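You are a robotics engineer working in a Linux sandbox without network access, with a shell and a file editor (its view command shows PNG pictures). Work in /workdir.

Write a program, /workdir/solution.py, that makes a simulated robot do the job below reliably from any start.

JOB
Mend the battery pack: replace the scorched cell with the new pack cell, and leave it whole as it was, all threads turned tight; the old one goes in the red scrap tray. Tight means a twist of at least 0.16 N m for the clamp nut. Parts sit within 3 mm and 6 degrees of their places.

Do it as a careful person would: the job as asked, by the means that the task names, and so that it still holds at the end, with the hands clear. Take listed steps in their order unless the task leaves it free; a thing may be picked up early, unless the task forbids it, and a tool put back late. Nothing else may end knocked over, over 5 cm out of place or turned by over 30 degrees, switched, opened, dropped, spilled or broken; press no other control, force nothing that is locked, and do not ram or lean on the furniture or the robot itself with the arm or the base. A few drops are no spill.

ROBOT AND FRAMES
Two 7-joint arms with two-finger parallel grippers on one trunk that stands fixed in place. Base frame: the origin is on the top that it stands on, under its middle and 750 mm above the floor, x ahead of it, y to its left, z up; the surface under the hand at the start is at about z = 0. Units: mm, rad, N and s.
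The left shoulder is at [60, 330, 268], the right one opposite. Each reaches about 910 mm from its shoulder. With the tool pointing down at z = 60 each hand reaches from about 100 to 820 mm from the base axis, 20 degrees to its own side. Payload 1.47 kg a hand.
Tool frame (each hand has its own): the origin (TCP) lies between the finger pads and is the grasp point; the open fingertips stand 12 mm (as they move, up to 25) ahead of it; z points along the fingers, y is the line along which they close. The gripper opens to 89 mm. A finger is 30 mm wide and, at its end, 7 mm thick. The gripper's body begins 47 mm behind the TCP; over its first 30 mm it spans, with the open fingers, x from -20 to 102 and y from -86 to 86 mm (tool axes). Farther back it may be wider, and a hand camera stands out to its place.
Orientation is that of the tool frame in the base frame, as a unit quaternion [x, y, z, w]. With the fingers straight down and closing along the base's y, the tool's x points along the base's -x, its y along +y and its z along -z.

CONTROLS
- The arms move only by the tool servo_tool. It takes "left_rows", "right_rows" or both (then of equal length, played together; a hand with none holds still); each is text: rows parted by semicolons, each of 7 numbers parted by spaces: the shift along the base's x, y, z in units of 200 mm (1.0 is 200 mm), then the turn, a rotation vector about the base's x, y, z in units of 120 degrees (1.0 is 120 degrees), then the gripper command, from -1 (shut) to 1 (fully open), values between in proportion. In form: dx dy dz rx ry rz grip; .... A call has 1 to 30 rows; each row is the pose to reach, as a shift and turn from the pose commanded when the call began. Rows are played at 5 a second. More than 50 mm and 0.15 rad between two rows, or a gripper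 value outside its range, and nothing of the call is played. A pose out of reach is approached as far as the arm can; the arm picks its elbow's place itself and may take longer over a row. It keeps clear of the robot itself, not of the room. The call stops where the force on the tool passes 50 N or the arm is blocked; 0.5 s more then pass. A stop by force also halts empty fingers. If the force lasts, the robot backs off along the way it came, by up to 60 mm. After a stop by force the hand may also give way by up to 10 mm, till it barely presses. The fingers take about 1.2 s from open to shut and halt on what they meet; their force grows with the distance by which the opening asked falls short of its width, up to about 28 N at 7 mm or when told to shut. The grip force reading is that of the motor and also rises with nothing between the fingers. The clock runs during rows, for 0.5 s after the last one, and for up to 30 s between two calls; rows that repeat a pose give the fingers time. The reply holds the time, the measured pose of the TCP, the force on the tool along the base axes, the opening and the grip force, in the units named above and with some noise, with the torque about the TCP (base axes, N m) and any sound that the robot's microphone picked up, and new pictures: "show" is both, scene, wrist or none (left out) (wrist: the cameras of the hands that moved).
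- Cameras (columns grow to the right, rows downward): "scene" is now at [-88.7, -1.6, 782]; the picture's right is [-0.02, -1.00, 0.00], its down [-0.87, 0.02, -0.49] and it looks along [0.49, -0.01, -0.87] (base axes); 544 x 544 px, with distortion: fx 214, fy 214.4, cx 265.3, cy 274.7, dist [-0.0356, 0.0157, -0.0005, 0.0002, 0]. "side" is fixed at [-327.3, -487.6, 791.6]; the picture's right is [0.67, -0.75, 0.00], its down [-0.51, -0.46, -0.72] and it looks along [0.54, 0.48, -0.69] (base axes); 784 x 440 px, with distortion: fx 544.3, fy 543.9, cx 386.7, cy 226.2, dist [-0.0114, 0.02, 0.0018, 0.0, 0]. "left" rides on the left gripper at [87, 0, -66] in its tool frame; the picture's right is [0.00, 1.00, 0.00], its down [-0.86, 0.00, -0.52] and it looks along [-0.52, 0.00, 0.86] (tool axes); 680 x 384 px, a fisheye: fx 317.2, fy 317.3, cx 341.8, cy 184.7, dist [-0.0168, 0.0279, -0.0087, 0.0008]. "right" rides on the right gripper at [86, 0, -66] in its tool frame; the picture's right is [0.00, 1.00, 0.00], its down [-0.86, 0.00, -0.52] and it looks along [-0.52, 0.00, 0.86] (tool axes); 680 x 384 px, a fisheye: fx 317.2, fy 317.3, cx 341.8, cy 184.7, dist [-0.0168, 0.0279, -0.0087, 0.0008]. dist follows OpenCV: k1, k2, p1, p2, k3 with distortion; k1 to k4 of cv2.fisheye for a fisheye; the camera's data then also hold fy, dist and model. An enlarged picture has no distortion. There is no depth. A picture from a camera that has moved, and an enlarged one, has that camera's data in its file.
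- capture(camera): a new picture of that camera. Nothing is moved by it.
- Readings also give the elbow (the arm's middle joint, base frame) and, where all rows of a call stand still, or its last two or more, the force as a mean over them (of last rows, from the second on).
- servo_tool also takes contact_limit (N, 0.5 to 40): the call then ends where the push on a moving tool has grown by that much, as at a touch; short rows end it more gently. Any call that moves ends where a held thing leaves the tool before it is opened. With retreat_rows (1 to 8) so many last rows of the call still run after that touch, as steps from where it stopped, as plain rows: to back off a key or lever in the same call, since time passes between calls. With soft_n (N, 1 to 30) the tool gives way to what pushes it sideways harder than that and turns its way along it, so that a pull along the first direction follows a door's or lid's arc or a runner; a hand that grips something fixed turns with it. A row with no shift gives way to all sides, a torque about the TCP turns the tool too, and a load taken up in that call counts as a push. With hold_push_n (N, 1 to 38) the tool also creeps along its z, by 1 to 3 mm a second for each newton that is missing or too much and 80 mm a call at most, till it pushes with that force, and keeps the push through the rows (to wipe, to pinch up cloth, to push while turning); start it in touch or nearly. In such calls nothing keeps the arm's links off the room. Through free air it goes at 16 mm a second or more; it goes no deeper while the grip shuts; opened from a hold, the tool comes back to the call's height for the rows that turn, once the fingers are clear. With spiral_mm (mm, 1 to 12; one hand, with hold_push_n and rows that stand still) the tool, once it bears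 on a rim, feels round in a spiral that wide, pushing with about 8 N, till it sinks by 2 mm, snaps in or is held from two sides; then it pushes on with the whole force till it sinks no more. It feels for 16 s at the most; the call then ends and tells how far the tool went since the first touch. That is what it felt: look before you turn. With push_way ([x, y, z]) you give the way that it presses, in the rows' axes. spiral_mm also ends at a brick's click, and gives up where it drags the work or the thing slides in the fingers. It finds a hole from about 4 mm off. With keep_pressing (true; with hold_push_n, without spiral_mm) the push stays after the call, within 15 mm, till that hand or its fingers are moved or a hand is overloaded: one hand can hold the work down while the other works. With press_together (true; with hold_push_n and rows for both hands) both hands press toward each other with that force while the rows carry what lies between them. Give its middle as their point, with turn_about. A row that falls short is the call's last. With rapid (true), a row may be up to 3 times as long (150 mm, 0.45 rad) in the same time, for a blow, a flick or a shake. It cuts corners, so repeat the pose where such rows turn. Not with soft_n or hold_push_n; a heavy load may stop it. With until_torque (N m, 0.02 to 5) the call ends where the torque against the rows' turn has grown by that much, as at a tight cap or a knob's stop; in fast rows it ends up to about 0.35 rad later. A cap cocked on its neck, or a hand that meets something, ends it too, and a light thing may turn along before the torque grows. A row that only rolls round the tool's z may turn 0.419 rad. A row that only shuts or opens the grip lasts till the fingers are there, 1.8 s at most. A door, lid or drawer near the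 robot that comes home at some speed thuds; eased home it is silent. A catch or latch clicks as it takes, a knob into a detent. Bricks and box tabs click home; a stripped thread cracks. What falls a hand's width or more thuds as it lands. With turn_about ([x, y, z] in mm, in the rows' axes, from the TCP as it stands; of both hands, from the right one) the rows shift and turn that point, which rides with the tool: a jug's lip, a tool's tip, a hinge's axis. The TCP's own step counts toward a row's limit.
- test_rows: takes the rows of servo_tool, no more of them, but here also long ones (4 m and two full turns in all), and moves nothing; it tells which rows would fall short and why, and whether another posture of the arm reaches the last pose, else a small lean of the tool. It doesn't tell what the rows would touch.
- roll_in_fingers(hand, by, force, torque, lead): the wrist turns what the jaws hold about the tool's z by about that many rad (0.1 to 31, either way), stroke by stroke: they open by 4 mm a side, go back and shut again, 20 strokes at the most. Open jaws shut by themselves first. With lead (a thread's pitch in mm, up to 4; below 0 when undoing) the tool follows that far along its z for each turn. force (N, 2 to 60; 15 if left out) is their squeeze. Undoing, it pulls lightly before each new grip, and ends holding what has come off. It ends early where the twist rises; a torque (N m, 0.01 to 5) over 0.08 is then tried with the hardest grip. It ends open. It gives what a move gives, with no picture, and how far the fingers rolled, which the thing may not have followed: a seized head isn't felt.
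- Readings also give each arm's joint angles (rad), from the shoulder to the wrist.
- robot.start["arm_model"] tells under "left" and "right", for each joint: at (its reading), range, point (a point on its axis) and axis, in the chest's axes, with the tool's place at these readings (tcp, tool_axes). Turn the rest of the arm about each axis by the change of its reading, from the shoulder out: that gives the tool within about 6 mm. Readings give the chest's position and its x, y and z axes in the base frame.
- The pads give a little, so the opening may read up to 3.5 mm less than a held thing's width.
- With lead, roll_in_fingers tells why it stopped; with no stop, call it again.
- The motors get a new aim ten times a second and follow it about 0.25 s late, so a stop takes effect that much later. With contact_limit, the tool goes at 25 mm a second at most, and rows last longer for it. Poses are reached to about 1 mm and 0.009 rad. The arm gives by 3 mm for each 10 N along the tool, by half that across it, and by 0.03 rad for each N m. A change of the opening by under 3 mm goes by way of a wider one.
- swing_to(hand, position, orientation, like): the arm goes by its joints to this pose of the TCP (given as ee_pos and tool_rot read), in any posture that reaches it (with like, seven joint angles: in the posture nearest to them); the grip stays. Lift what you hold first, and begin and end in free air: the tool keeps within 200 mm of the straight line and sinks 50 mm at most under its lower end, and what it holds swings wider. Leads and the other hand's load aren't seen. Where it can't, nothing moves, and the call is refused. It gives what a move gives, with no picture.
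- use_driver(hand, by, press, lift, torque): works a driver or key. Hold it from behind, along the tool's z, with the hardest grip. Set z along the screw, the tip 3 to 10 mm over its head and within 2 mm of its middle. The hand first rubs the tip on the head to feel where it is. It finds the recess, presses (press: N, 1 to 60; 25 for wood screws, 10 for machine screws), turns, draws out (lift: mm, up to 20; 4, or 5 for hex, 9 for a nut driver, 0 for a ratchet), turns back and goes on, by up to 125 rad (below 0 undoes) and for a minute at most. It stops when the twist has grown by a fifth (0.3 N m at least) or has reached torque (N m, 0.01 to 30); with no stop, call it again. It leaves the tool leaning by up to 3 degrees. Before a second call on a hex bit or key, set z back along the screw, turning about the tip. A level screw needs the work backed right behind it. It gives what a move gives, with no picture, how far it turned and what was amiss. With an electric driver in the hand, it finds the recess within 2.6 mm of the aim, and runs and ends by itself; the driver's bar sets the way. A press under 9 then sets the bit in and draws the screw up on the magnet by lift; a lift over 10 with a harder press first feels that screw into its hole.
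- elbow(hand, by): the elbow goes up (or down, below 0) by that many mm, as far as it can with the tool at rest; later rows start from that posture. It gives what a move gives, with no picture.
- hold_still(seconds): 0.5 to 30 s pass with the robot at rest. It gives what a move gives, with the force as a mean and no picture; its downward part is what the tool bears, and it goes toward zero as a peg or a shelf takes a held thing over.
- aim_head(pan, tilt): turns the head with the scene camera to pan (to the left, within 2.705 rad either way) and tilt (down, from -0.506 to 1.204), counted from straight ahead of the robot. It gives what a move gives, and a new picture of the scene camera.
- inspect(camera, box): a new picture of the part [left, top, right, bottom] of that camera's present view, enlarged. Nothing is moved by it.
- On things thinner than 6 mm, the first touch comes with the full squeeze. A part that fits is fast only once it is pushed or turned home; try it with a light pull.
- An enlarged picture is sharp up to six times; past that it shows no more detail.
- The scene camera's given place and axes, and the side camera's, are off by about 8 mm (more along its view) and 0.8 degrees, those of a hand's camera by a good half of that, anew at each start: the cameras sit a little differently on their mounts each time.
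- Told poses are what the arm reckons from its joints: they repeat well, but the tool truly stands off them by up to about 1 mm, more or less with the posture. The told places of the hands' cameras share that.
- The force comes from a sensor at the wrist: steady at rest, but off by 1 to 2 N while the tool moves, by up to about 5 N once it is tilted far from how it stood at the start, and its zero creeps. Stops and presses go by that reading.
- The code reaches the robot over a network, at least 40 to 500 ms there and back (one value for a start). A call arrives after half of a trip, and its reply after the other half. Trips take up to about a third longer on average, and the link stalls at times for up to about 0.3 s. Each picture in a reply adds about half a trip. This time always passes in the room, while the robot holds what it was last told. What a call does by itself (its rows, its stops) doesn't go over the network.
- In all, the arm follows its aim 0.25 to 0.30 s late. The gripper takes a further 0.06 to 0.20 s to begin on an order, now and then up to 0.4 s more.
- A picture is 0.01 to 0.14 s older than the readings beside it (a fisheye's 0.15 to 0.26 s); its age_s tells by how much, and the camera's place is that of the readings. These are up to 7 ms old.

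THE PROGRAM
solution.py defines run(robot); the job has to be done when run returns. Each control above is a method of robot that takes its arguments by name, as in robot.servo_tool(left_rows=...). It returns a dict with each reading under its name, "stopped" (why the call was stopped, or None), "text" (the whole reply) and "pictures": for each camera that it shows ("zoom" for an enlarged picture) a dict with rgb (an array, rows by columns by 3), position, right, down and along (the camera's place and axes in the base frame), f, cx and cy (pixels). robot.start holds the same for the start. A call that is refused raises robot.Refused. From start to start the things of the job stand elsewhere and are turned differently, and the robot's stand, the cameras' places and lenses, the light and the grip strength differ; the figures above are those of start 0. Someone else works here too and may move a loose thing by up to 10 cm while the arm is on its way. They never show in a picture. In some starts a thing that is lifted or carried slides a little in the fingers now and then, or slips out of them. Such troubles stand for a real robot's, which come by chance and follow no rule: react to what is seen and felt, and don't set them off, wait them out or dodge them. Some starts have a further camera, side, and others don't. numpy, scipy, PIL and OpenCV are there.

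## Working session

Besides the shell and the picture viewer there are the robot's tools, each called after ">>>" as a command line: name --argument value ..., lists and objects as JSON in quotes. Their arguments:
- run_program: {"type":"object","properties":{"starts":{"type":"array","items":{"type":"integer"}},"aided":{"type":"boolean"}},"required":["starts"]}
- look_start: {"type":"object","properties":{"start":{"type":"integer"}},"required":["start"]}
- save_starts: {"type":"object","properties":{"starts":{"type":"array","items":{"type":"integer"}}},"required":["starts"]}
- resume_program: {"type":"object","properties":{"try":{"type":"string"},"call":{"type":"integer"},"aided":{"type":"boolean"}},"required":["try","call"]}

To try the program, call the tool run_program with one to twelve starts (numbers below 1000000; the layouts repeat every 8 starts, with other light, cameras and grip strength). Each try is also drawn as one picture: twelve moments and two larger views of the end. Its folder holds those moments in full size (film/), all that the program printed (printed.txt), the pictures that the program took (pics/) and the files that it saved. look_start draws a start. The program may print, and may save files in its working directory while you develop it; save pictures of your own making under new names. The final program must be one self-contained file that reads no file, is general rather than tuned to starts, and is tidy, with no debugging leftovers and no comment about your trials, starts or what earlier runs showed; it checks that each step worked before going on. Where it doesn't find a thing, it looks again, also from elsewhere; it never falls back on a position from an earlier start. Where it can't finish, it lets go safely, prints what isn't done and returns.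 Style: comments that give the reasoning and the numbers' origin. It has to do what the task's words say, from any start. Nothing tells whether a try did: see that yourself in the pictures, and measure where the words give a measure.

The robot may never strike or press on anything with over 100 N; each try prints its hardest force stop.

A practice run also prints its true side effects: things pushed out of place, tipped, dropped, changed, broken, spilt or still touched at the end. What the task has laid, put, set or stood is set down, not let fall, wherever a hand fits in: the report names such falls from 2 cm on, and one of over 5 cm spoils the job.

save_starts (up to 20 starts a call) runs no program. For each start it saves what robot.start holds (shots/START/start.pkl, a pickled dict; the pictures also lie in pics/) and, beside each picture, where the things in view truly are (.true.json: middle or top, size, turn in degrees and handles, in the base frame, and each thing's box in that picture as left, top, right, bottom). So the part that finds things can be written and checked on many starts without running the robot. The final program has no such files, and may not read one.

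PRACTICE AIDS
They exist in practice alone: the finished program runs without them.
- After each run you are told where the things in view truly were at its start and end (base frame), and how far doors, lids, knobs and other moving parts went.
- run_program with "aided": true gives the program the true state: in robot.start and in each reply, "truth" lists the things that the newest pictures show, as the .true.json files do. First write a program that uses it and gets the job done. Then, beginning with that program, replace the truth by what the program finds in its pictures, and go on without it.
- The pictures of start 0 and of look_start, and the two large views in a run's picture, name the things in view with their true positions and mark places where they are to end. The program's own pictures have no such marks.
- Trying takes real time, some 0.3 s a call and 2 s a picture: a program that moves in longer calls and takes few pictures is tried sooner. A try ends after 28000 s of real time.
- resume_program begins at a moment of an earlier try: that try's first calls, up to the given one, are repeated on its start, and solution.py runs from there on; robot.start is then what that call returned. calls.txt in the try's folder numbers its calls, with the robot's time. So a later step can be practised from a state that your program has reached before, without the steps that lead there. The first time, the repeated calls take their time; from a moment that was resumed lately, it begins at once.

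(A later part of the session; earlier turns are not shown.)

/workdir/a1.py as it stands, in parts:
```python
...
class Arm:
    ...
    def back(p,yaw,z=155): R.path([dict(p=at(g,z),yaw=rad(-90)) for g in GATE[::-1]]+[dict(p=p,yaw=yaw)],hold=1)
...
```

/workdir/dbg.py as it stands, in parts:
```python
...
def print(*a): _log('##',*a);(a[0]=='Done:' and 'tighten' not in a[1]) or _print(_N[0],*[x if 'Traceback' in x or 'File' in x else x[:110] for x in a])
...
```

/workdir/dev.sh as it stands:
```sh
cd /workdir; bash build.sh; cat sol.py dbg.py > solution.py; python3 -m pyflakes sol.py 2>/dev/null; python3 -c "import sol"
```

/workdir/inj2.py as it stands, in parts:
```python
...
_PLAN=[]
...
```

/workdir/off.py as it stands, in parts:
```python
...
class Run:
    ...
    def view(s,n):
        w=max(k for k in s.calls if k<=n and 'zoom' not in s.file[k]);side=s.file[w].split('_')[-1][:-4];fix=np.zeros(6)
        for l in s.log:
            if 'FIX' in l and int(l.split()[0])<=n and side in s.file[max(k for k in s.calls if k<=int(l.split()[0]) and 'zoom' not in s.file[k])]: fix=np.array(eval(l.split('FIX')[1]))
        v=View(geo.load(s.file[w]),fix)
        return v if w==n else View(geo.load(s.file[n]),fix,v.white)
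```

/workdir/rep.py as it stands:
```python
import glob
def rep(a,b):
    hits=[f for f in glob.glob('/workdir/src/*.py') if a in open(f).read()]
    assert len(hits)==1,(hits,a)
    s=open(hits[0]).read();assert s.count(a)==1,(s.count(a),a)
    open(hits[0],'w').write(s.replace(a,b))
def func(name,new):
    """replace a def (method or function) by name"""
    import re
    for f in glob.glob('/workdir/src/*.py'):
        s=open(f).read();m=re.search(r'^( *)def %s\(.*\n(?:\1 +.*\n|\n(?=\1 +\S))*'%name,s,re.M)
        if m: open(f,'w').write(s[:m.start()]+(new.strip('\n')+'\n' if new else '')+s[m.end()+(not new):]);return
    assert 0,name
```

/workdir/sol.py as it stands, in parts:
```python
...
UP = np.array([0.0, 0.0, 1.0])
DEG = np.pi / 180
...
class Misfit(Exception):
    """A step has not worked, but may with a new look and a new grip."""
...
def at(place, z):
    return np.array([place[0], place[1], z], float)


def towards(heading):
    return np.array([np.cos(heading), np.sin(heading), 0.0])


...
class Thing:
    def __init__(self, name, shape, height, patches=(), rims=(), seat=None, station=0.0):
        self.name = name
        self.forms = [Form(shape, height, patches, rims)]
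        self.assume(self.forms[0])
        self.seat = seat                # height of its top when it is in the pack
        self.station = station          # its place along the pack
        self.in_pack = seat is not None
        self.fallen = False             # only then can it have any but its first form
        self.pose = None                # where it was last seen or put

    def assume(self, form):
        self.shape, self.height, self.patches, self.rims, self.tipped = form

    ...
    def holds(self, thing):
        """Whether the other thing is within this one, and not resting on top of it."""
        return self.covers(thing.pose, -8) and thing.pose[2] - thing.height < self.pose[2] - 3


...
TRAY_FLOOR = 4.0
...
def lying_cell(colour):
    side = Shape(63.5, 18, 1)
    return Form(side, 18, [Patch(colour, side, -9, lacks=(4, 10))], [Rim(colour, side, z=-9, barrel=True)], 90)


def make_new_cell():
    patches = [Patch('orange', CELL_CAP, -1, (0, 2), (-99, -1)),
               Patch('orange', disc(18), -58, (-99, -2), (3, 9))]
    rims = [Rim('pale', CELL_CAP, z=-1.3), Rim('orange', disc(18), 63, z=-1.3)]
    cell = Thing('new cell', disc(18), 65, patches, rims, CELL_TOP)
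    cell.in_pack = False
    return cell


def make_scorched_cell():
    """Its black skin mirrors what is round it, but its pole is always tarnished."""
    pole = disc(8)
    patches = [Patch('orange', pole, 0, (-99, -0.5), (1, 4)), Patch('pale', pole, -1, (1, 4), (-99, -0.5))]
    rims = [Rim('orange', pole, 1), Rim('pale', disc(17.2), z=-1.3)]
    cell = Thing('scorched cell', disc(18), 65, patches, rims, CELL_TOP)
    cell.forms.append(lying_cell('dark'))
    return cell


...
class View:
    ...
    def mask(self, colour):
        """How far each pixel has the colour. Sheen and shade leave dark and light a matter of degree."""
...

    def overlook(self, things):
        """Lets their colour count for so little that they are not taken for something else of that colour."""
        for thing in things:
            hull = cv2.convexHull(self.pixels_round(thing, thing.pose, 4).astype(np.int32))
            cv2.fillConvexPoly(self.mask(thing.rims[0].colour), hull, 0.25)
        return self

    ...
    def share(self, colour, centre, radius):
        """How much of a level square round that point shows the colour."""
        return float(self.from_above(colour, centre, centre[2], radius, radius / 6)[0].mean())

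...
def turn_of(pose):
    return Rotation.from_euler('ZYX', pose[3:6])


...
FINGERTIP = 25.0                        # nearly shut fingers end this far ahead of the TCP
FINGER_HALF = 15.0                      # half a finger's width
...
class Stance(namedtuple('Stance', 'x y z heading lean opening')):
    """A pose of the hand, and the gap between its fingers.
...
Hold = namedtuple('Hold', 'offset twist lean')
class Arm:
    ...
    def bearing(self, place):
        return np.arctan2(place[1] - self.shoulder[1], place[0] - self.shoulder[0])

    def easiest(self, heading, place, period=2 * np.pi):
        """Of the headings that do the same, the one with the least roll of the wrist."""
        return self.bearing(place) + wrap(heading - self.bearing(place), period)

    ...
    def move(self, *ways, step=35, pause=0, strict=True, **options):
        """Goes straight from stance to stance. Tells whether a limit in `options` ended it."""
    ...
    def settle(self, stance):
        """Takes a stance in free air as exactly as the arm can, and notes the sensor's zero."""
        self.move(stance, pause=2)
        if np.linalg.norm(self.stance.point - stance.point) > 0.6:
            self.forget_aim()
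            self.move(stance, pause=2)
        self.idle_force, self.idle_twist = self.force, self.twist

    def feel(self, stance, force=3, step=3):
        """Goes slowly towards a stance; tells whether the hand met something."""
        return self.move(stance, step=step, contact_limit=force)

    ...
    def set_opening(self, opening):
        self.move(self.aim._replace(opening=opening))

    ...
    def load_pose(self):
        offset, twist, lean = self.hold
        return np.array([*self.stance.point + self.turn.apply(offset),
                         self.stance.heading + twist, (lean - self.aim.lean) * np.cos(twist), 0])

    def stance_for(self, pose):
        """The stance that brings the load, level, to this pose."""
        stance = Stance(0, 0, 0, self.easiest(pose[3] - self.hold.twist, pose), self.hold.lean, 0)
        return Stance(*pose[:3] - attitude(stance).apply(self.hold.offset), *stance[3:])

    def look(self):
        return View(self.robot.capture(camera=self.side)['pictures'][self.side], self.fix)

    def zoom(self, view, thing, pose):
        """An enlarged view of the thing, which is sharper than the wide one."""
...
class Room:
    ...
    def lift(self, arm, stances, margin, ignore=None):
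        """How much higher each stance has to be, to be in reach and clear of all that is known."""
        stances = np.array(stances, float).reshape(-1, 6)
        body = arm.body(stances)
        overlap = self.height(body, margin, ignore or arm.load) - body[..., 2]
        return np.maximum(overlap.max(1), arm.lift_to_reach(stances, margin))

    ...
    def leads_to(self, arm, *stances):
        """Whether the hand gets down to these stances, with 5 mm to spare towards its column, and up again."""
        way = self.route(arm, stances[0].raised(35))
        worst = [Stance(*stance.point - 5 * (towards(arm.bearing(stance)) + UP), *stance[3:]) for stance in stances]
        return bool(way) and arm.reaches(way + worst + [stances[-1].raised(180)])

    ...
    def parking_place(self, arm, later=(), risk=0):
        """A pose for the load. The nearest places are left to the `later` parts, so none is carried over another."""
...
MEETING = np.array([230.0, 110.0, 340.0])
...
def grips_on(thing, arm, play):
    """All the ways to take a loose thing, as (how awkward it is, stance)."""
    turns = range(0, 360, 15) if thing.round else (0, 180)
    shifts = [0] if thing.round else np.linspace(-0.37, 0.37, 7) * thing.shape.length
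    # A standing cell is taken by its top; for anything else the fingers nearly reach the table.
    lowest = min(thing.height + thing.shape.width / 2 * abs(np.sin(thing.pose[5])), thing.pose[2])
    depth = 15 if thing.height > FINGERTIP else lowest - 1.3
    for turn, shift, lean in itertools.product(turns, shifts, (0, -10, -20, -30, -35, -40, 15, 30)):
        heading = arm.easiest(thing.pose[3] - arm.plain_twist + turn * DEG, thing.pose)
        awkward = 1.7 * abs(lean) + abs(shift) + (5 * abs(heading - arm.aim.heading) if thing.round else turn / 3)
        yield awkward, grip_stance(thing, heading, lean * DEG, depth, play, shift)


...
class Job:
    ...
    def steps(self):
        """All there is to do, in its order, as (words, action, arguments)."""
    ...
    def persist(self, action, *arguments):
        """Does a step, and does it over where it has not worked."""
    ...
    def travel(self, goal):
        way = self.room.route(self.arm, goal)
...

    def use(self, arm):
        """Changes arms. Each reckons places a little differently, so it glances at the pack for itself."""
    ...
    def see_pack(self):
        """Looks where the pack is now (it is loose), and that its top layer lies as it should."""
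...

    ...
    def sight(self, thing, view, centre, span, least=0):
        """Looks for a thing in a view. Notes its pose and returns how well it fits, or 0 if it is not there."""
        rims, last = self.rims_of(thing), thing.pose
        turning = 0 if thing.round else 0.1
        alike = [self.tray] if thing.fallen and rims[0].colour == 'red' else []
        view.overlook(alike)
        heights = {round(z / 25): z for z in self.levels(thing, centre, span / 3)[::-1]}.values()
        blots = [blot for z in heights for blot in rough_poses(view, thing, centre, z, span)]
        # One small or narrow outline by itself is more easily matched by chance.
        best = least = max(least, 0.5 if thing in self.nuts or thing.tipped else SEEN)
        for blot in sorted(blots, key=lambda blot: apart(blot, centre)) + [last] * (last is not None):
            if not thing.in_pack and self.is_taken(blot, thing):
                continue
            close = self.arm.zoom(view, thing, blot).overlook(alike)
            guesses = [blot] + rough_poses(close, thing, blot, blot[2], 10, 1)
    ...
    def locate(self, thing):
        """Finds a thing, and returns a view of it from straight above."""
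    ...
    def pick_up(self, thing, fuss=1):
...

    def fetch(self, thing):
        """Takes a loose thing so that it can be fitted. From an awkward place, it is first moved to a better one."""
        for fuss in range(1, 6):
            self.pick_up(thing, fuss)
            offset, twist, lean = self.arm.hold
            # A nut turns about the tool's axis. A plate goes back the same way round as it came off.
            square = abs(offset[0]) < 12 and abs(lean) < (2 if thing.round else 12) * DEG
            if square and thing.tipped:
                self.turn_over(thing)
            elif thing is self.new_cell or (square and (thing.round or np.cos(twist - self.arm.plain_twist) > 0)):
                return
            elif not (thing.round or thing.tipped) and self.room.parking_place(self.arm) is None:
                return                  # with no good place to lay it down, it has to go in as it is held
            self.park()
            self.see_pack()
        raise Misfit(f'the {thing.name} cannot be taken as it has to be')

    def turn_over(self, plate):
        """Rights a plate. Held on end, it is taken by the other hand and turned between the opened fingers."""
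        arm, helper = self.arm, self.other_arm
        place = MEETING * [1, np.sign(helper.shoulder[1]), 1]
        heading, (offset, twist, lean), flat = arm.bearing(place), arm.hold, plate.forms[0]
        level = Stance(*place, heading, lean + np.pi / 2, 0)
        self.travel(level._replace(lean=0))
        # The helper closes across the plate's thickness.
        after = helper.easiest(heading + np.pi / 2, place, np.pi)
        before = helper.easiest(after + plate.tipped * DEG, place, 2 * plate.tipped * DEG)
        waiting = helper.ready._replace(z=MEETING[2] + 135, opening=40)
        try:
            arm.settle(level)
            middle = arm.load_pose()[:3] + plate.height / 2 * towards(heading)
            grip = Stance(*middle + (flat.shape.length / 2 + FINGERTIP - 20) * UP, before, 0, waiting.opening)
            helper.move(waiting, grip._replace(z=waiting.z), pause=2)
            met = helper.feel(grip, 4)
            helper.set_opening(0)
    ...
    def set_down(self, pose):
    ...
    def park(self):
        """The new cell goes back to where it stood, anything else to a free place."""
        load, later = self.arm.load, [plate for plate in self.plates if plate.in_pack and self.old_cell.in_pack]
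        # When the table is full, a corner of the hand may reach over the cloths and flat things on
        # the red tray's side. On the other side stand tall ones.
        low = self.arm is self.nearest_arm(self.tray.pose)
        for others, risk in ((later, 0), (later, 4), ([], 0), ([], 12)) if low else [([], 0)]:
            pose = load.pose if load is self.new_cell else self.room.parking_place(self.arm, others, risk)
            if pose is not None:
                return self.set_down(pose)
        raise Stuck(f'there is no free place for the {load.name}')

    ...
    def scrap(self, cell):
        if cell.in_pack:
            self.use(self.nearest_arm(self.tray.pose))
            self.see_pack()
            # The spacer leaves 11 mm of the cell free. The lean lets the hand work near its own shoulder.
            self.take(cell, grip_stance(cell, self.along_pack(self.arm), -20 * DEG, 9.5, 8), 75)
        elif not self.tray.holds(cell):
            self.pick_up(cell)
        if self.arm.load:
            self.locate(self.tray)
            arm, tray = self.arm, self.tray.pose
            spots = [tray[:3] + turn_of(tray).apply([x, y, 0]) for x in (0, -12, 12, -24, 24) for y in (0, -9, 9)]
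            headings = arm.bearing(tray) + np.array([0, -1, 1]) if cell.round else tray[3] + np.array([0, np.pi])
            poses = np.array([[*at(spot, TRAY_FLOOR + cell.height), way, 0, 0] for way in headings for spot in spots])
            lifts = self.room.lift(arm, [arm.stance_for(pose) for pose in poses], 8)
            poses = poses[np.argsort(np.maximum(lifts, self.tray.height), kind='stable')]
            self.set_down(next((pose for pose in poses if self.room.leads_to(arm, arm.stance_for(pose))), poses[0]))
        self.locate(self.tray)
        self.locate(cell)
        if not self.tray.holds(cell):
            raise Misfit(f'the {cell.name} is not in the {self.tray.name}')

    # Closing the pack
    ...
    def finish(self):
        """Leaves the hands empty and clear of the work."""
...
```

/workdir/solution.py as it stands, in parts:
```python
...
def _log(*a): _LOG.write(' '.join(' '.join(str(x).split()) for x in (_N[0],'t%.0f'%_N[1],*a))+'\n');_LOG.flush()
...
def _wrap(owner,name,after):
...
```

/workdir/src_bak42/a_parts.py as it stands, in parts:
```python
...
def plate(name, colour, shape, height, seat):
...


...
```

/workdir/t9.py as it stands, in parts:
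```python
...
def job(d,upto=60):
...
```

View /workdir/m.png

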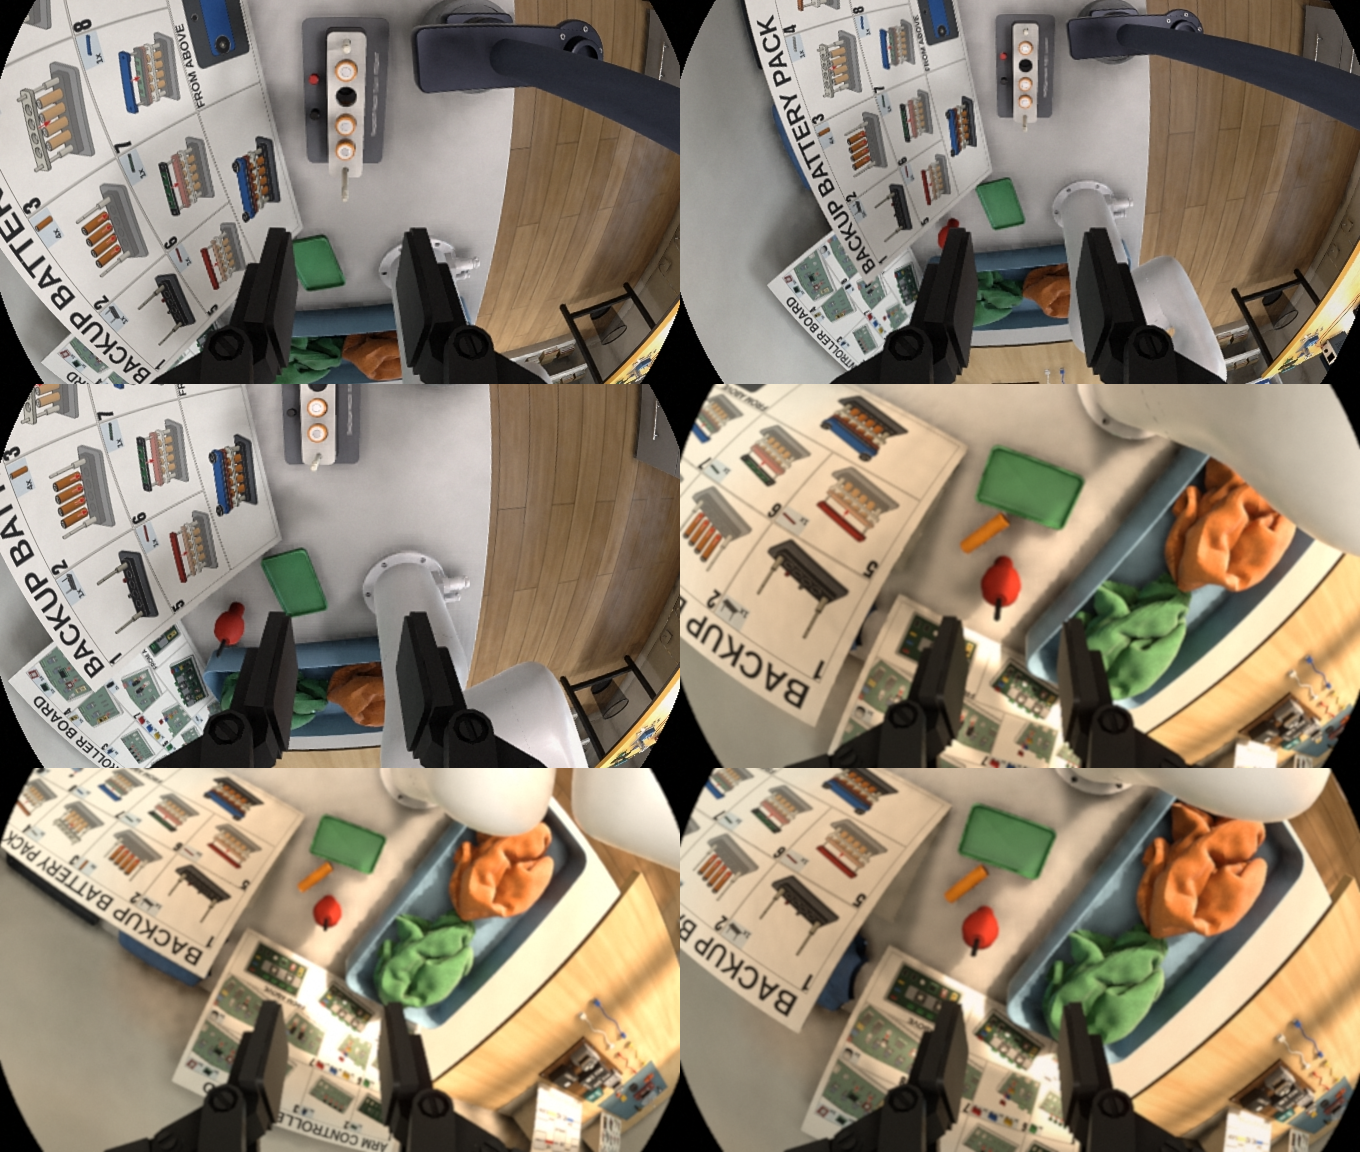

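```bash
cd /workdir && python3 - <<'E'
from rep import *
# --- scorched cell: a grip that gets into the tray
rep("""        self.fallen = False             # only then can it have any but its first form
""","""        self.fallen = False             # only then can it have any but its first form
        self.best_lean = 0              # of the hand that takes it from the table, in degrees
""")
rep("""    cell.forms.append(lying_cell('dark'))
""","""    cell.forms.append(lying_cell('dark'))
    cell.best_lean = -35                # the red tray is too near the shoulder for an upright hand
""")
rep("""        awkward = 1.7 * abs(lean) + abs(shift) + (5 * abs(heading - arm.aim.heading) if thing.round else turn / 3)
""","""        awkward = 1.7 * abs(lean - thing.best_lean) + abs(shift)
        awkward += 5 * abs(heading - arm.aim.heading) if thing.round else turn / 3
""")
rep("""    # A standing cell is taken by its top; for anything else the fingers nearly reach the table.
""","""    # A tall thing is taken by its top; for anything else the fingers nearly reach the table.
""")
rep("""    depth = 15 if thing.height > FINGERTIP else lowest - 1.3
""","""    depth = min(lowest - 1.3, 15)
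""")
rep("""            self.pick_up(cell)
        if self.arm.load:
            self.locate(self.tray)
            arm, tray = self.arm, self.tray.pose
            spots = [tray[:3] + turn_of(tray).apply([x, y, 0]) for x in (0, -12, 12, -24, 24) for y in (0, -9, 9)]
            headings = arm.bearing(tray) + np.array([0, -1, 1]) if cell.round else tray[3] + np.array([0, np.pi])
            poses = np.array([[*at(spot, TRAY_FLOOR + cell.height), way, 0, 0] for way in headings for spot in spots])
            lifts = self.room.lift(arm, [arm.stance_for(pose) for pose in poses], 8)
            poses = poses[np.argsort(np.maximum(lifts, self.tray.height), kind='stable')]
            self.set_down(next((pose for pose in poses if self.room.leads_to(arm, arm.stance_for(pose))), poses[0]))
        self.locate(self.tray)
        self.locate(cell)
        if not self.tray.holds(cell):
            raise Misfit(f'the {cell.name} is not in the {self.tray.name}')
""","""            self.pick_up(cell, 3)
        if self.arm.load:
            self.locate(self.tray)
            self.set_down(self.place_in_tray())
        self.locate(self.tray)
        self.locate(cell)
        if not self.tray.holds(cell):
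            raise Misfit(f'the {cell.name} is not in the {self.tray.name}')

    def place_in_tray(self):
        arm, cell, tray = self.arm, self.arm.load, self.tray.pose
        spots = [tray[:3] + turn_of(tray).apply([x, y, 0]) for x in (0, -12, 12, -24, 24) for y in (0, -9, 9)]
        # A lying cell and the fingers beside it fit in up to 0.6 rad askew.
        lengthwise = [tray[3] + turn + skew for skew in (0, -0.3, 0.3, -0.6, 0.6) for turn in (0, np.pi)]
        headings = arm.bearing(tray) + np.array([0, -1, 1]) if cell.round else lengthwise
        poses = np.array([[*at(spot, TRAY_FLOOR + cell.height), way, 0, 0] for way in headings for spot in spots])
        lifts = self.room.lift(arm, [arm.stance_for(pose) for pose in poses], 8)
        for pose in poses[np.argsort(np.maximum(lifts, self.tray.height), kind='stable')][:45]:
            if self.room.leads_to(arm, arm.stance_for(pose)):
                return pose
        raise Misfit(f'the hand does not get into the {self.tray.name} with this grip')
""")
# --- new cell on its side
rep("""    cell.in_pack = False
    return cell
""","""    cell.forms.append(lying_cell('orange'))
    cell.in_pack = False
    return cell
""")
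rep("""    def overlook(self, things):
        \"\"\"Lets their colour count for so little that they are not taken for something else of that colour.\"\"\"
""","""    def overlook(self, things, colour):
        \"\"\"Lets their colour count for so little that they are not taken for something else of that colour.\"\"\"
""")
rep("self.mask(thing.rims[0].colour), hull","self.mask(colour), hull")
rep("""        alike = [self.tray] if thing.fallen and rims[0].colour == 'red' else []
        view.overlook(alike)
""","""        colour = rims[0].colour
        alike = {'red': [self.tray], 'orange': self.plates[:1]}.get(colour, []) if thing.fallen else []
        view.overlook(alike, colour)
""")
rep(".overlook(alike)\n",".overlook(alike, colour)\n")
func('fetch','''
    def fetch(self, thing):
        """Takes a loose thing so that it can be fitted. From an awkward place, it is first moved to a better one."""
        for fuss in range(1, 6):
            self.pick_up(thing, fuss)
            if thing is self.new_cell:
                if not thing.tipped:
                    return
                self.find_cap()
            offset, twist, lean = self.arm.hold
            # A nut turns about the tool's axis. A plate goes back the same way round as it came off.
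            square = abs(offset[0]) < 3 + thing.shape.length / 16 and abs(lean) < (2 if thing.round else 12) * DEG
            right_way = thing.round or np.cos(twist - self.arm.plain_twist) > 0
            if thing is self.new_cell:
                if square and right_way:
                    self.turn_over(thing)
                    return self.use(self.other_arm)
            elif square and thing.tipped:
                self.turn_over(thing)
            elif square and right_way:
                return
            elif not (thing.round or thing.tipped) and self.room.parking_place(self.arm) is None:
                return                  # with no good place to lay it down, it has to go in as it is held
            self.park()
            self.see_pack()
        raise Misfit(f'the {thing.name} cannot be taken as it has to be')

    def find_cap(self):
        """A lying cell is held the right way round if its white end faces the camera; the other end is orange."""
        arm, cell, pose = self.arm, self.arm.load, self.arm.load_pose()
        end = pose[:3] + cell.shape.length / 2 * towards(arm.aim.heading) - cell.height / 2 * UP
        orange = arm.zoom(arm.look(), cell, pose).share('orange', end, 4)
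        arm.hold = arm.hold._replace(twist=arm.plain_twist - np.pi * (orange > 0.7))
''')
func('turn_over','''
    def turn_over(self, part):
        """Rights a part: it is held on end, and the other hand takes it by its top.

        That hand keeps a cell. A plate it turns between the opened fingers, and gives it back.
        """
        arm, helper = self.arm, self.other_arm
        place = MEETING * [1, np.sign(helper.shoulder[1]), 1]
        heading, (offset, twist, lean), proper = arm.bearing(place), arm.hold, part.forms[0]
        thickness, width, length = sorted([proper.height, *proper.shape[:2]])
        overlap = min(length / 2 + offset[0] - FINGER_HALF - 4, 20)
        level = Stance(*place, heading, lean + np.pi / 2, 0)
        self.travel(level._replace(lean=0))
        # The helper closes across the part's thickness.
        after = helper.easiest(heading + np.pi / 2, place, np.pi)
        before = helper.easiest(after + part.tipped * DEG, place, 2 * part.tipped * DEG)
        if part is self.new_cell:
            before = helper.easiest(heading, place)     # so near, the two cameras have to face away from each other
        waiting = helper.ready._replace(z=MEETING[2] + 135, opening=40)
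        try:
            arm.settle(level)
            middle = arm.load_pose()[:3] + part.height / 2 * towards(heading)
            grip = Stance(*middle + (length / 2 + FINGERTIP - overlap) * UP, before, 0, waiting.opening)
            helper.move(waiting, grip._replace(z=waiting.z), pause=2)
            met = helper.feel(grip, 4)
            helper.set_opening(0)
            if met or abs(helper.stance.opening - thickness) > 3.5:
                raise Misfit(f'the {helper.side} hand did not get hold of the {part.name}')
            arm.load = None
            part.assume(proper)
            arm.set_opening(width + 25)
            if part is self.new_cell:
                helper.load, helper.hold = part, Hold((FINGERTIP - overlap) * UP, 0, 0)
                return
            depth = FINGERTIP + 1.3 - thickness
            helper.move(helper.aim._replace(heading=after), pause=1)
            arm.move(Stance(*middle - (depth + thickness / 2) * towards(heading), *arm.aim[3:]), pause=1)
            arm.set_opening(0)
            arm.load, arm.hold = part, Hold(depth * UP, twist, lean)
        finally:
            if not helper.load:
                helper.set_opening(waiting.opening)
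            helper.move(helper.aim._replace(z=waiting.z), waiting, helper.rest)
            arm.move(level._replace(lean=0))
''')
rep("""        \"\"\"The new cell goes back to where it stood, anything else to a free place.\"\"\"
        load, later = self.arm.load, [plate for plate in self.plates if plate.in_pack and self.old_cell.in_pack]
""","""        \"\"\"The new cell goes back to where it stood, anything else to a free place.\"\"\"
        load, later = self.arm.load, [plate for plate in self.plates if plate.in_pack and self.old_cell.in_pack]
        if load is self.new_cell and load.pose[2] > FINGERTIP * 2:
            return self.set_down(load.pose)
""")
rep("pose = load.pose if load is self.new_cell else self.room.parking_place(self.arm, others, risk)","pose = self.room.parking_place(self.arm, others, risk)")
rep("if load is self.new_cell and load.pose[2] > FINGERTIP * 2:","if load is self.new_cell and load.pose[2] >= load.forms[0].height:")
E
bash dev.sh; awk 'length>120' sol.py
cat > t35.py <<'E'
from t9 import *
for s in (88,91,92,93):
    r,j=job(f'runs/067_start{s}',215);c=j.new_cell;c.assume(c.forms[1]);c.fallen=True;j.old_cell.in_pack=False;j.old_cell.pose=None
    a=j.arm=j.arms[0];a.aim=Stance(200,250,260,-1.2,0,0);out=[];t0=time.time()
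    for lean,tw in ((0,0),(-30,0),(-30,np.pi),(30,0),(30,np.pi)):
        a.load=c;a.hold=Hold(np.array([0,0,10.]),tw,lean*DEG);p=j.room.parking_place(a)
        out.append('none' if p is None else '%d,%d,%d'%(*p[:2],p[3]/DEG))
    print(s,out,'%.0fs'%(time.time()-t0))
E
timeout 200 python3 t35.py
```

```text
MESH = 16.0                             # the hand is tested for room at points so far apart; a post counts as that thick
88 ['80,-180,180', '80,-180,180', '140,-160,480', '140,-160,480', '140,-160,450'] 9s
91 ['140,-200,360', '100,-200,180', '140,-180,480', '140,-180,480', '140,-200,480'] 13s
92 ['none', 'none', 'none', 'none', 'none'] 19s
93 ['140,-200,180', '140,-200,180', '120,-180,480', '120,-180,480', '160,-180,450'] 8s
```

```bash
cd /workdir && python3 - <<'E'
from rep import *
rep("# the hand is tested for room at points so far apart; a post counts as that thick","# the hand is tested for room at points so far apart; a post counts as so thick")
E
cat > mkinj3.sh <<'E'
cd /workdir; bash dev.sh; cat inj2.py >> solution.py; cat >> solution.py <<'F'
PLANS={k:[('scorched cell',0,a),('new cell',0,b)] for k,(a,b) in enumerate(((1.9,0.05),(0.5,0.4),(1.2,0.7),(0.2,1.0),(1.6,0.15),(0.8,1.3),(1.4,0.3),(1.75,0.55)))}
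_wrap(Job,'find_cap',lambda r,s:_log('  CAP',s.arm.hold.twist-s.arm.plain_twist))
_wrap(View,'share',lambda r,s,c,*a:c=='orange' and _log('  ORANGE',r))
def _run(robot):
    job=Job(robot)
    for step in job.steps():
        try: job.persist(*step[1:])
        except Stuck as e:
            print('STUCK '+step[0]+' '+str(e));job.finish();job.old_cell.pose=None;job.tried.clear()
            while _PLAN and _PLAN[0][0]=='scorched cell': _PLAN.pop(0)
        if step[0]=='fitting the new cell': break
F
E
bash mkinj3.sh; awk 'length>120' sol.py
```

```text
(no output)
```

>>> run_program --starts '[70,71,72,73,74,75,76,77]' --aided true

```text
start 70: the program ran to its end; ended at 927 s after 557 calls; force stops 0; side effects: none; picture: runs/069_start70/film.png
truly, at the start (base frame, mm): battery pack base middle [131.0, 42.0, 59.0], turned -96.0 degrees; pack cell middle [135.0, 80.0, 42.0], turned -96.0 degrees; pack cell middle [132.0, 55.0, 42.0], turned -96.0 degrees; pack cell middle [224.0, 338.0, 37.0], turned -88.0 degrees; pack cell middle [127.0, 3.0, 42.0], turned -96.0 degrees; cell spacer middle [131.0, 42.0, 60.0], turned -96.0 degrees; copper bus bar middle [131.0, 42.0, 78.0], turned -96.0 degrees; pressure pad middle [131.0, 42.0, 85.0], turned -96.0 degrees; protection board middle [131.0, 42.0, 94.0], turned -96.0 degrees; pack lid middle [131.0, 42.0, 102.0], turned -96.0 degrees; clamp nut middle [137.0, 105.0, 114.0], turned -96.0 degrees; clamp nut middle [124.0, -22.0, 114.0], turned -96.0 degrees; scorched cell middle [129.0, 29.0, 42.0], turned -96.0 degrees; red scrap tray top [200.0, -299.0, 4.0], turned -116.0 degrees; dust blower middle [328.0, 335.0, 56.0], turned -85.0 degrees; leaflet middle [318.0, 15.0, 133.0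], turned -90.0 degrees
truly, at the end (base frame, mm): battery pack base middle [130.0, 42.0, 59.0], turned -96.0 degrees; pack cell middle [134.0, 80.0, 43.0], turned -96.0 degrees; pack cell middle [132.0, 55.0, 43.0], turned -96.0 degrees; pack cell middle [337.0, -473.0, 9.0], turned 0.0 degrees; pack cell middle [126.0, 3.0, 43.0], turned -96.0 degrees; cell spacer middle [130.0, 41.0, 60.0], turned -96.0 degrees; copper bus bar middle [302.0, -300.0, 3.0], turned 90.0 degrees; pressure pad middle [360.0, -329.0, 4.0], turned -90.0 degrees; protection board middle [435.0, -545.0, 6.0], turned 90.0 degrees; pack lid middle [504.0, -532.0, 5.0], turned 90.0 degrees; clamp nut middle [287.0, -413.0, 8.0], turned 78.0 degrees; clamp nut middle [265.0, -462.0, 8.0], turned 77.0 degrees; scorched cell middle [204.0, -313.0, 13.0], turned -25.0 degrees; red scrap tray top [201.0, -300.0, 4.0], turned -115.0 degrees; green t-shirt middle [318.0, 535.0, 37.0], its own corners (two of the hem, then the upper outer ends) [[291.0, 504.0, 6.0], [302.0, 562.0, 5.0], [287.0, 624.0, 5.0], [356.0, 489.0, 5.0]], the middle of its top edge [331.0, 594.0, 41.0], 20% lying open; dust blower middle [328.0, 335.0, 56.0], turned -85.0 degrees
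227 Trying again: the scorched cell slipped out of the fingers
299 Trying again: the new cell slipped out of the fingers
332 Trying again: the fingers met something on their way down
411 Trying again: the fingers met something on their way down
425 Trying again: the fingers met something on their way down
470 Trying again: the fingers met something on their way down
513 Trying again: the fingers met something on their way down
554 Trying again: the fingers met something on their way down
554 STUCK fitting the new cell it did not work in 7 attempts

start 71: the program ran to its end; ended at 783 s after 543 calls; force stops 0; side effects: pack dead cell was dropped, not set down; picture: runs/069_start71/film.png
truly, at the start (base frame, mm): battery pack base middle [125.0, 14.0, 59.0], turned -82.0 degrees; pack cell middle [120.0, 53.0, 42.0], turned -82.0 degrees; pack cell middle [123.0, 27.0, 42.0], turned -82.0 degrees; pack cell middle [170.0, 324.0, 37.0], turned -109.0 degrees; pack cell middle [130.0, -25.0, 42.0], turned -82.0 degrees; cell spacer middle [125.0, 14.0, 60.0], turned -82.0 degrees; copper bus bar middle [125.0, 14.0, 78.0], turned -82.0 degrees; pressure pad middle [125.0, 14.0, 85.0], turned -82.0 degrees; protection board middle [125.0, 14.0, 94.0], turned -82.0 degrees; pack lid middle [125.0, 14.0, 102.0], turned -82.0 degrees; clamp nut middle [117.0, 77.0, 114.0], turned -82.0 degrees; clamp nut middle [133.0, -50.0, 114.0], turned -82.0 degrees; scorched cell middle [127.0, 1.0, 42.0], turned -82.0 degrees; red scrap tray top [223.0, -371.0, 4.0], turned -105.0 degrees; leaflet middle [318.0, 15.0, 133.0], turned -90.0 degrees; folded t-shirt middle [540.0, 98.0, 31.0], turned 1.0 degrees
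truly, at the end (base frame, mm): battery pack base middle [124.0, 13.0, 59.0], turned -82.0 degrees; pack cell middle [119.0, 52.0, 43.0], turned -82.0 degrees; pack cell middle [122.0, 26.0, 43.0], turned -82.0 degrees; pack cell middle [126.0, 0.0, 43.0], turned -70.0 degrees; pack cell middle [129.0, -25.0, 43.0], turned -82.0 degrees; cell spacer middle [124.0, 13.0, 60.0], turned -82.0 degrees; copper bus bar middle [312.0, -365.0, 3.0], turned -90.0 degrees; pressure pad middle [372.0, -330.0, 4.0], turned -90.0 degrees; protection board middle [444.0, -521.0, 6.0], turned 90.0 degrees; pack lid middle [516.0, -533.0, 5.0], turned 90.0 degrees; clamp nut middle [240.0, -498.0, 8.0], turned 107.0 degrees; clamp nut middle [300.0, -474.0, 8.0], turned 98.0 degrees; scorched cell middle [149.0, -327.0, 9.0], turned 103.0 degrees; red scrap tray top [223.0, -371.0, 4.0], turned -105.0 degrees; leaflet middle [318.0, 15.0, 133.0], turned -90.0 degrees; output flange middle [28.0, -185.0, 25.0], turned -102.0 degrees
228 Trying again: the scorched cell slipped out of the fingers
393 STUCK putting the scorched cell in the red tray the scorched cell is nowhere to be seen
417 Trying again: the new cell slipped out of the fingers

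start 72: the program ran to its end; ended at 679 s after 311 calls; force stops 0; side effects: pack dead cell was dropped, not set down; picture: runs/069_start72/film.png
truly, at the start (base frame, mm): battery pack base middle [125.0, 43.0, 59.0], turned -83.0 degrees; pack cell middle [121.0, 81.0, 42.0], turned -83.0 degrees; pack cell middle [124.0, 56.0, 42.0], turned -83.0 degrees; pack cell middle [221.0, 313.0, 37.0], turned -66.0 degrees; pack cell middle [130.0, 4.0, 42.0], turned -83.0 degrees; cell spacer middle [125.0, 43.0, 60.0], turned -83.0 degrees; copper bus bar middle [125.0, 43.0, 78.0], turned -83.0 degrees; pressure pad middle [125.0, 43.0, 85.0], turned -83.0 degrees; protection board middle [125.0, 43.0, 94.0], turned -83.0 degrees; pack lid middle [125.0, 43.0, 102.0], turned -83.0 degrees; clamp nut middle [118.0, 106.0, 114.0], turned -83.0 degrees; clamp nut middle [133.0, -21.0, 114.0], turned -83.0 degrees; scorched cell middle [127.0, 30.0, 42.0], turned -83.0 degrees; red scrap tray top [200.0, -357.0, 4.0], turned -75.0 degrees; dust blower middle [328.0, 335.0, 56.0], turned -85.0 degrees; leaflet middle [319.0, 2.0, 133.0], turned -90.0 degrees
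truly, at the end (base frame, mm): battery pack base middle [125.0, 43.0, 59.0], turned -83.0 degrees; pack cell middle [120.0, 82.0, 43.0], turned -83.0 degrees; pack cell middle [123.0, 56.0, 43.0], turned -83.0 degrees; pack cell middle [126.0, 30.0, 43.0], turned -16.0 degrees; pack cell middle [129.0, 5.0, 43.0], turned -83.0 degrees; cell spacer middle [124.0, 43.0, 60.0], turned -83.0 degrees; copper bus bar middle [300.0, -365.0, 3.0], turned -90.0 degrees; pressure pad middle [361.0, -329.0, 4.0], turned -90.0 degrees; protection board middle [432.0, -546.0, 6.0], turned 90.0 degrees; pack lid middle [505.0, -547.0, 5.0], turned 90.0 degrees; clamp nut middle [239.0, -498.0, 8.0], turned 88.0 degrees; clamp nut middle [299.0, -474.0, 8.0], turned 71.0 degrees; scorched cell middle [194.0, -351.0, 13.0], turned 15.0 degrees; red scrap tray top [200.0, -357.0, 4.0], turned -74.0 degrees; leaflet middle [319.0, 2.0, 133.0], turned -90.0 degrees; output flange middle [28.0, -185.0, 25.0], turned -102.0 degrees
229 Trying again: the scorched cell slipped out of the fingers
273 Trying again: the new cell slipped out of the fingers

start 73: the program ran to its end; ended at 960 s after 561 calls; force stops 0; side effects: pack dead cell was dropped, not set down; picture: runs/069_start73/film.png
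truly, at the start (base frame, mm): battery pack base middle [131.0, 45.0, 59.0], turned -83.0 degrees; pack cell middle [126.0, 83.0, 42.0], turned -83.0 degrees; pack cell middle [129.0, 58.0, 42.0], turned -83.0 degrees; pack cell middle [170.0, 326.0, 37.0], turned -86.0 degrees; pack cell middle [136.0, 6.0, 42.0], turned -83.0 degrees; cell spacer middle [131.0, 45.0, 60.0], turned -83.0 degrees; copper bus bar middle [131.0, 45.0, 78.0], turned -83.0 degrees; pressure pad middle [131.0, 45.0, 85.0], turned -83.0 degrees; protection board middle [131.0, 45.0, 94.0], turned -83.0 degrees; pack lid middle [131.0, 45.0, 102.0], turned -83.0 degrees; clamp nut middle [123.0, 108.0, 114.0], turned -83.0 degrees; clamp nut middle [139.0, -19.0, 114.0], turned -83.0 degrees; scorched cell middle [132.0, 32.0, 42.0], turned -83.0 degrees; red scrap tray top [189.0, -347.0, 4.0], turned -124.0 degrees; leaflet middle [318.0, 15.0, 133.0], turned -90.0 degrees; dust blower middle [328.0, 335.0, 56.0], turned -85.0 degrees
truly, at the end (base frame, mm): battery pack base middle [131.0, 44.0, 59.0], turned -83.0 degrees; pack cell middle [126.0, 83.0, 43.0], turned -83.0 degrees; pack cell middle [129.0, 58.0, 43.0], turned -82.0 degrees; pack cell middle [133.0, 31.0, 43.0], turned -162.0 degrees; pack cell middle [136.0, 6.0, 43.0], turned -82.0 degrees; cell spacer middle [132.0, 44.0, 60.0], turned -83.0 degrees; copper bus bar middle [301.0, -295.0, 3.0], turned 90.0 degrees; pressure pad middle [360.0, -330.0, 4.0], turned -90.0 degrees; protection board middle [432.0, -546.0, 6.0], turned 90.0 degrees; pack lid middle [504.0, -535.0, 5.0], turned 90.0 degrees; clamp nut middle [288.0, -414.0, 8.0], turned 90.0 degrees; clamp nut middle [264.0, -462.0, 8.0], turned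 88.0 degrees; scorched cell middle [76.0, -45.0, 15.0], turned 92.0 degrees; red scrap tray top [189.0, -347.0, 4.0], turned -124.0 degrees; leaflet middle [318.0, 15.0, 133.0], turned -90.0 degrees; output flange middle [28.0, -185.0, 25.0], turned -102.0 degrees
229 Trying again: the scorched cell slipped out of the fingers
487 STUCK putting the scorched cell in the red tray the scorched cell is nowhere to be seen
515 Trying again: the new cell slipped out of the fingers

start 74: the program ran to its end; ended at 933 s after 478 calls; force stops 0; side effects: none; picture: runs/069_start74/film.png
truly, at the start (base frame, mm): battery pack base middle [139.0, 31.0, 59.0], turned -95.0 degrees; pack cell middle [142.0, 70.0, 42.0], turned -95.0 degrees; pack cell middle [140.0, 44.0, 42.0], turned -95.0 degrees; pack cell middle [200.0, 304.0, 37.0], turned -57.0 degrees; pack cell middle [135.0, -8.0, 42.0], turned -95.0 degrees; cell spacer middle [139.0, 31.0, 60.0], turned -95.0 degrees; copper bus bar middle [139.0, 31.0, 78.0], turned -95.0 degrees; pressure pad middle [139.0, 31.0, 85.0], turned -95.0 degrees; protection board middle [139.0, 31.0, 94.0], turned -95.0 degrees; pack lid middle [139.0, 31.0, 102.0], turned -95.0 degrees; clamp nut middle [145.0, 95.0, 114.0], turned -95.0 degrees; clamp nut middle [133.0, -33.0, 114.0], turned -95.0 degrees; scorched cell middle [137.0, 18.0, 42.0], turned -95.0 degrees; red scrap tray top [210.0, -330.0, 4.0], turned -106.0 degrees; dust blower middle [328.0, 335.0, 56.0], turned -85.0 degrees; leaflet middle [318.0, 15.0, 133.0], turned -90.0 degrees
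truly, at the end (base frame, mm): battery pack base middle [139.0, 31.0, 59.0], turned -95.0 degrees; pack cell middle [142.0, 69.0, 43.0], turned -95.0 degrees; pack cell middle [140.0, 44.0, 43.0], turned -95.0 degrees; pack cell middle [137.0, 17.0, 43.0], turned -16.0 degrees; pack cell middle [135.0, -8.0, 43.0], turned -95.0 degrees; cell spacer middle [138.0, 30.0, 60.0], turned -95.0 degrees; copper bus bar middle [264.0, -461.0, 3.0], turned -180.0 degrees; pressure pad middle [311.0, -330.0, 4.0], turned -90.0 degrees; protection board middle [373.0, -330.0, 6.0], turned -90.0 degrees; pack lid middle [433.0, -546.0, 5.0], turned 90.0 degrees; clamp nut middle [384.0, -437.0, 8.0], turned 76.0 degrees; clamp nut middle [504.0, -475.0, 8.0], turned -102.0 degrees; scorched cell middle [207.0, -341.0, 13.0], turned 164.0 degrees; red scrap tray top [210.0, -330.0, 4.0], turned -106.0 degrees; leaflet middle [318.0, 15.0, 133.0], turned -90.0 degrees; output flange middle [28.0, -185.0, 25.0], turned -102.0 degrees
225 Trying again: the scorched cell slipped out of the fingers
296 Trying again: the new cell slipped out of the fingers
333 Trying again: no hand got round the new cell
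370 Trying again: the new cell slipped out of the fingers

start 75: the program ran to its end; ended at 972 s after 619 calls; force stops 0; side effects: pack dead cell was dropped, not set down; picture: runs/069_start75/film.png
truly, at the start (base frame, mm): battery pack base middle [108.0, -10.0, 59.0], turned -89.0 degrees; pack cell middle [107.0, 29.0, 42.0], turned -89.0 degrees; pack cell middle [108.0, 3.0, 42.0], turned -89.0 degrees; pack cell middle [201.0, 337.0, 37.0], turned -112.0 degrees; pack cell middle [109.0, -49.0, 42.0], turned -89.0 degrees; cell spacer middle [108.0, -10.0, 60.0], turned -89.0 degrees; copper bus bar middle [108.0, -10.0, 78.0], turned -89.0 degrees; pressure pad middle [108.0, -10.0, 85.0], turned -89.0 degrees; protection board middle [108.0, -10.0, 94.0], turned -89.0 degrees; pack lid middle [108.0, -10.0, 102.0], turned -89.0 degrees; clamp nut middle [106.0, 54.0, 114.0], turned -89.0 degrees; clamp nut middle [110.0, -74.0, 114.0], turned -89.0 degrees; scorched cell middle [108.0, -23.0, 42.0], turned -89.0 degrees; red scrap tray top [204.0, -347.0, 4.0], turned -64.0 degrees; leaflet middle [301.0, -9.0, 133.0], turned -89.0 degrees; dust blower middle [328.0, 335.0, 56.0], turned -85.0 degrees
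truly, at the end (base frame, mm): battery pack base middle [108.0, -10.0, 59.0], turned -88.0 degrees; pack cell middle [106.0, 29.0, 43.0], turned -88.0 degrees; pack cell middle [107.0, 3.0, 43.0], turned -87.0 degrees; pack cell middle [108.0, -23.0, 43.0], turned 59.0 degrees; pack cell middle [109.0, -49.0, 43.0], turned -88.0 degrees; cell spacer middle [107.0, -10.0, 60.0], turned -88.0 degrees; copper bus bar middle [312.0, -331.0, 3.0], turned 89.0 degrees; pressure pad middle [372.0, -330.0, 4.0], turned 90.0 degrees; protection board middle [431.0, -545.0, 6.0], turned 90.0 degrees; pack lid middle [504.0, -545.0, 5.0], turned 90.0 degrees; clamp nut middle [228.0, -511.0, 8.0], turned 83.0 degrees; clamp nut middle [372.0, -497.0, 8.0], turned 78.0 degrees; scorched cell middle [183.0, -88.0, 9.0], turned -31.0 degrees; red scrap tray top [204.0, -347.0, 4.0], turned -64.0 degrees; leaflet middle [301.0, -9.0, 133.0], turned -89.0 degrees; output flange middle [28.0, -185.0, 25.0], turned -102.0 degrees
229 Trying again: the scorched cell slipped out of the fingers
459 STUCK putting the scorched cell in the red tray the scorched cell is nowhere to be seen
479 Trying again: the new cell slipped out of the fingers

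start 76: the program ran to its end; ended at 758 s after 339 calls; force stops 0; side effects: none; picture: runs/069_start76/film.png
truly, at the start (base frame, mm): battery pack base middle [136.0, 47.0, 59.0], turned -99.0 degrees; pack cell middle [142.0, 86.0, 42.0], turned -99.0 degrees; pack cell middle [138.0, 60.0, 42.0], turned -99.0 degrees; pack cell middle [219.0, 300.0, 37.0], turned -82.0 degrees; pack cell middle [130.0, 9.0, 42.0], turned -99.0 degrees; cell spacer middle [136.0, 47.0, 60.0], turned -99.0 degrees; copper bus bar middle [136.0, 47.0, 78.0], turned -99.0 degrees; pressure pad middle [136.0, 47.0, 85.0], turned -99.0 degrees; protection board middle [136.0, 47.0, 94.0], turned -99.0 degrees; pack lid middle [136.0, 47.0, 102.0], turned -99.0 degrees; clamp nut middle [146.0, 110.0, 114.0], turned -99.0 degrees; clamp nut middle [126.0, -16.0, 114.0], turned -99.0 degrees; scorched cell middle [134.0, 34.0, 42.0], turned -99.0 degrees; red scrap tray top [183.0, -311.0, 4.0], turned -97.0 degrees; leaflet middle [318.0, 15.0, 133.0], turned -90.0 degrees; dust blower middle [328.0, 335.0, 56.0], turned -85.0 degrees
truly, at the end (base frame, mm): battery pack base middle [136.0, 47.0, 59.0], turned -99.0 degrees; pack cell middle [142.0, 85.0, 43.0], turned -99.0 degrees; pack cell middle [138.0, 60.0, 43.0], turned -99.0 degrees; pack cell middle [134.0, 34.0, 43.0], turned -21.0 degrees; pack cell middle [130.0, 9.0, 43.0], turned -99.0 degrees; cell spacer middle [136.0, 47.0, 60.0], turned -99.0 degrees; copper bus bar middle [301.0, -294.0, 3.0], turned 90.0 degrees; pressure pad middle [360.0, -330.0, 4.0], turned -90.0 degrees; protection board middle [433.0, -547.0, 6.0], turned 90.0 degrees; pack lid middle [505.0, -534.0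, 5.0], turned 90.0 degrees; clamp nut middle [288.0, -414.0, 8.0], turned 74.0 degrees; clamp nut middle [263.0, -462.0, 8.0], turned 79.0 degrees; scorched cell middle [182.0, -311.0, 13.0], turned 174.0 degrees; red scrap tray top [183.0, -311.0, 4.0], turned -97.0 degrees; leaflet middle [318.0, 15.0, 133.0], turned -90.0 degrees; output flange middle [28.0, -185.0, 25.0], turned -102.0 degrees
228 Trying again: the scorched cell slipped out of the fingers
300 Trying again: the new cell slipped out of the fingers

start 77: the program ran to its end; ended at 534 s after 291 calls; force stops 0; side effects: none; picture: runs/069_start77/film.png
truly, at the start (base frame, mm): battery pack base middle [143.0, 35.0, 59.0], turned -93.0 degrees; pack cell middle [145.0, 74.0, 42.0], turned -93.0 degrees; pack cell middle [144.0, 48.0, 42.0], turned -93.0 degrees; pack cell middle [225.0, 306.0, 37.0], turned -77.0 degrees; pack cell middle [141.0, -4.0, 42.0], turned -93.0 degrees; cell spacer middle [143.0, 35.0, 60.0], turned -93.0 degrees; copper bus bar middle [143.0, 35.0, 78.0], turned -93.0 degrees; pressure pad middle [143.0, 35.0, 85.0], turned -93.0 degrees; protection board middle [143.0, 35.0, 94.0], turned -93.0 degrees; pack lid middle [143.0, 35.0, 102.0], turned -93.0 degrees; clamp nut middle [146.0, 99.0, 114.0], turned -93.0 degrees; clamp nut middle [140.0, -29.0, 114.0], turned -93.0 degrees; scorched cell middle [143.0, 22.0, 42.0], turned -93.0 degrees; red scrap tray top [225.0, -331.0, 4.0], turned -59.0 degrees; dust blower middle [328.0, 335.0, 56.0], turned -85.0 degrees; leaflet middle [318.0, 15.0, 133.0], turned -90.0 degrees
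truly, at the end (base frame, mm): battery pack base middle [143.0, 34.0, 59.0], turned -93.0 degrees; pack cell middle [145.0, 73.0, 43.0], turned -92.0 degrees; pack cell middle [143.0, 47.0, 43.0], turned -92.0 degrees; pack cell middle [225.0, 306.0, 37.0], turned -77.0 degrees; pack cell middle [141.0, -5.0, 43.0], turned -92.0 degrees; cell spacer middle [143.0, 34.0, 60.0], turned -93.0 degrees; copper bus bar middle [276.0, -450.0, 3.0], turned 180.0 degrees; pressure pad middle [348.0, -331.0, 4.0], turned -90.0 degrees; protection board middle [432.0, -547.0, 6.0], turned 89.0 degrees; pack lid middle [506.0, -535.0, 5.0], turned 90.0 degrees; clamp nut middle [228.0, -509.0, 8.0], turned 76.0 degrees; clamp nut middle [288.0, -259.0, 8.0], turned -103.0 degrees; scorched cell middle [224.0, -330.0, 13.0], turned 32.0 degrees; red scrap tray top [225.0, -331.0, 4.0], turned -59.0 degrees; scrap tray middle [225.0, -331.0, 13.0], turned -59.0 degrees; output flange middle [28.0, -185.0, 25.0], turned -102.0 degrees
225 Trying again: the scorched cell slipped out of the fingers
279 Trying again: the left arm did not get where it was sent
281 Trying again: there is no way for the left hand
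283 Trying again: there is no way for the left hand
285 Trying again: there is no way for the left hand
287 Trying again: there is no way for the left hand
289 Trying again: there is no way for the left hand
289 STUCK putting the scorched cell in the red tray it did not work in 7 attempts
291 Traceback (most recent call last):
  File "solution.py", line 1790, in _run
    try: job.persist(*step[1:])
         ~~~~~~~~~~~^^^^^^^^^^^
  File "solution.py", line 961, in persist
    raise Stuck(f'it did not work in {ATTEMPTS} attempts')
<run_path>.Stuck: it did not work in 7 attempts

During handling of the above exception, another exception occurred:

Traceback (most recent call last):
  File "solution.py", line 1753, in run
    try: _run(_Robot(robot))
         ~~~~^^^^^^^^^^^^^^^
  File "solution.py", line 1792, in _run
    print('STUCK '+step[0]+' '+str(e));job.finish();job.old_cell.pose=None;job.tried.clear()
                                       ~~~~~~~~~~^^
  File "solution.py", line 1685, in finish
    self.travel(self.arm.rest)
    ~~~~~~~~~~~^^^^^^^^^^^^^^^
  File "solution.py", line 1776, in _travel2
    return _travel(s,goal)
  File "solution.py", line 978, in travel
    raise Misfit(f'there is no way for the {self.arm.side} hand')
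<run_path>.Misfit: there is no way for the left hand
```

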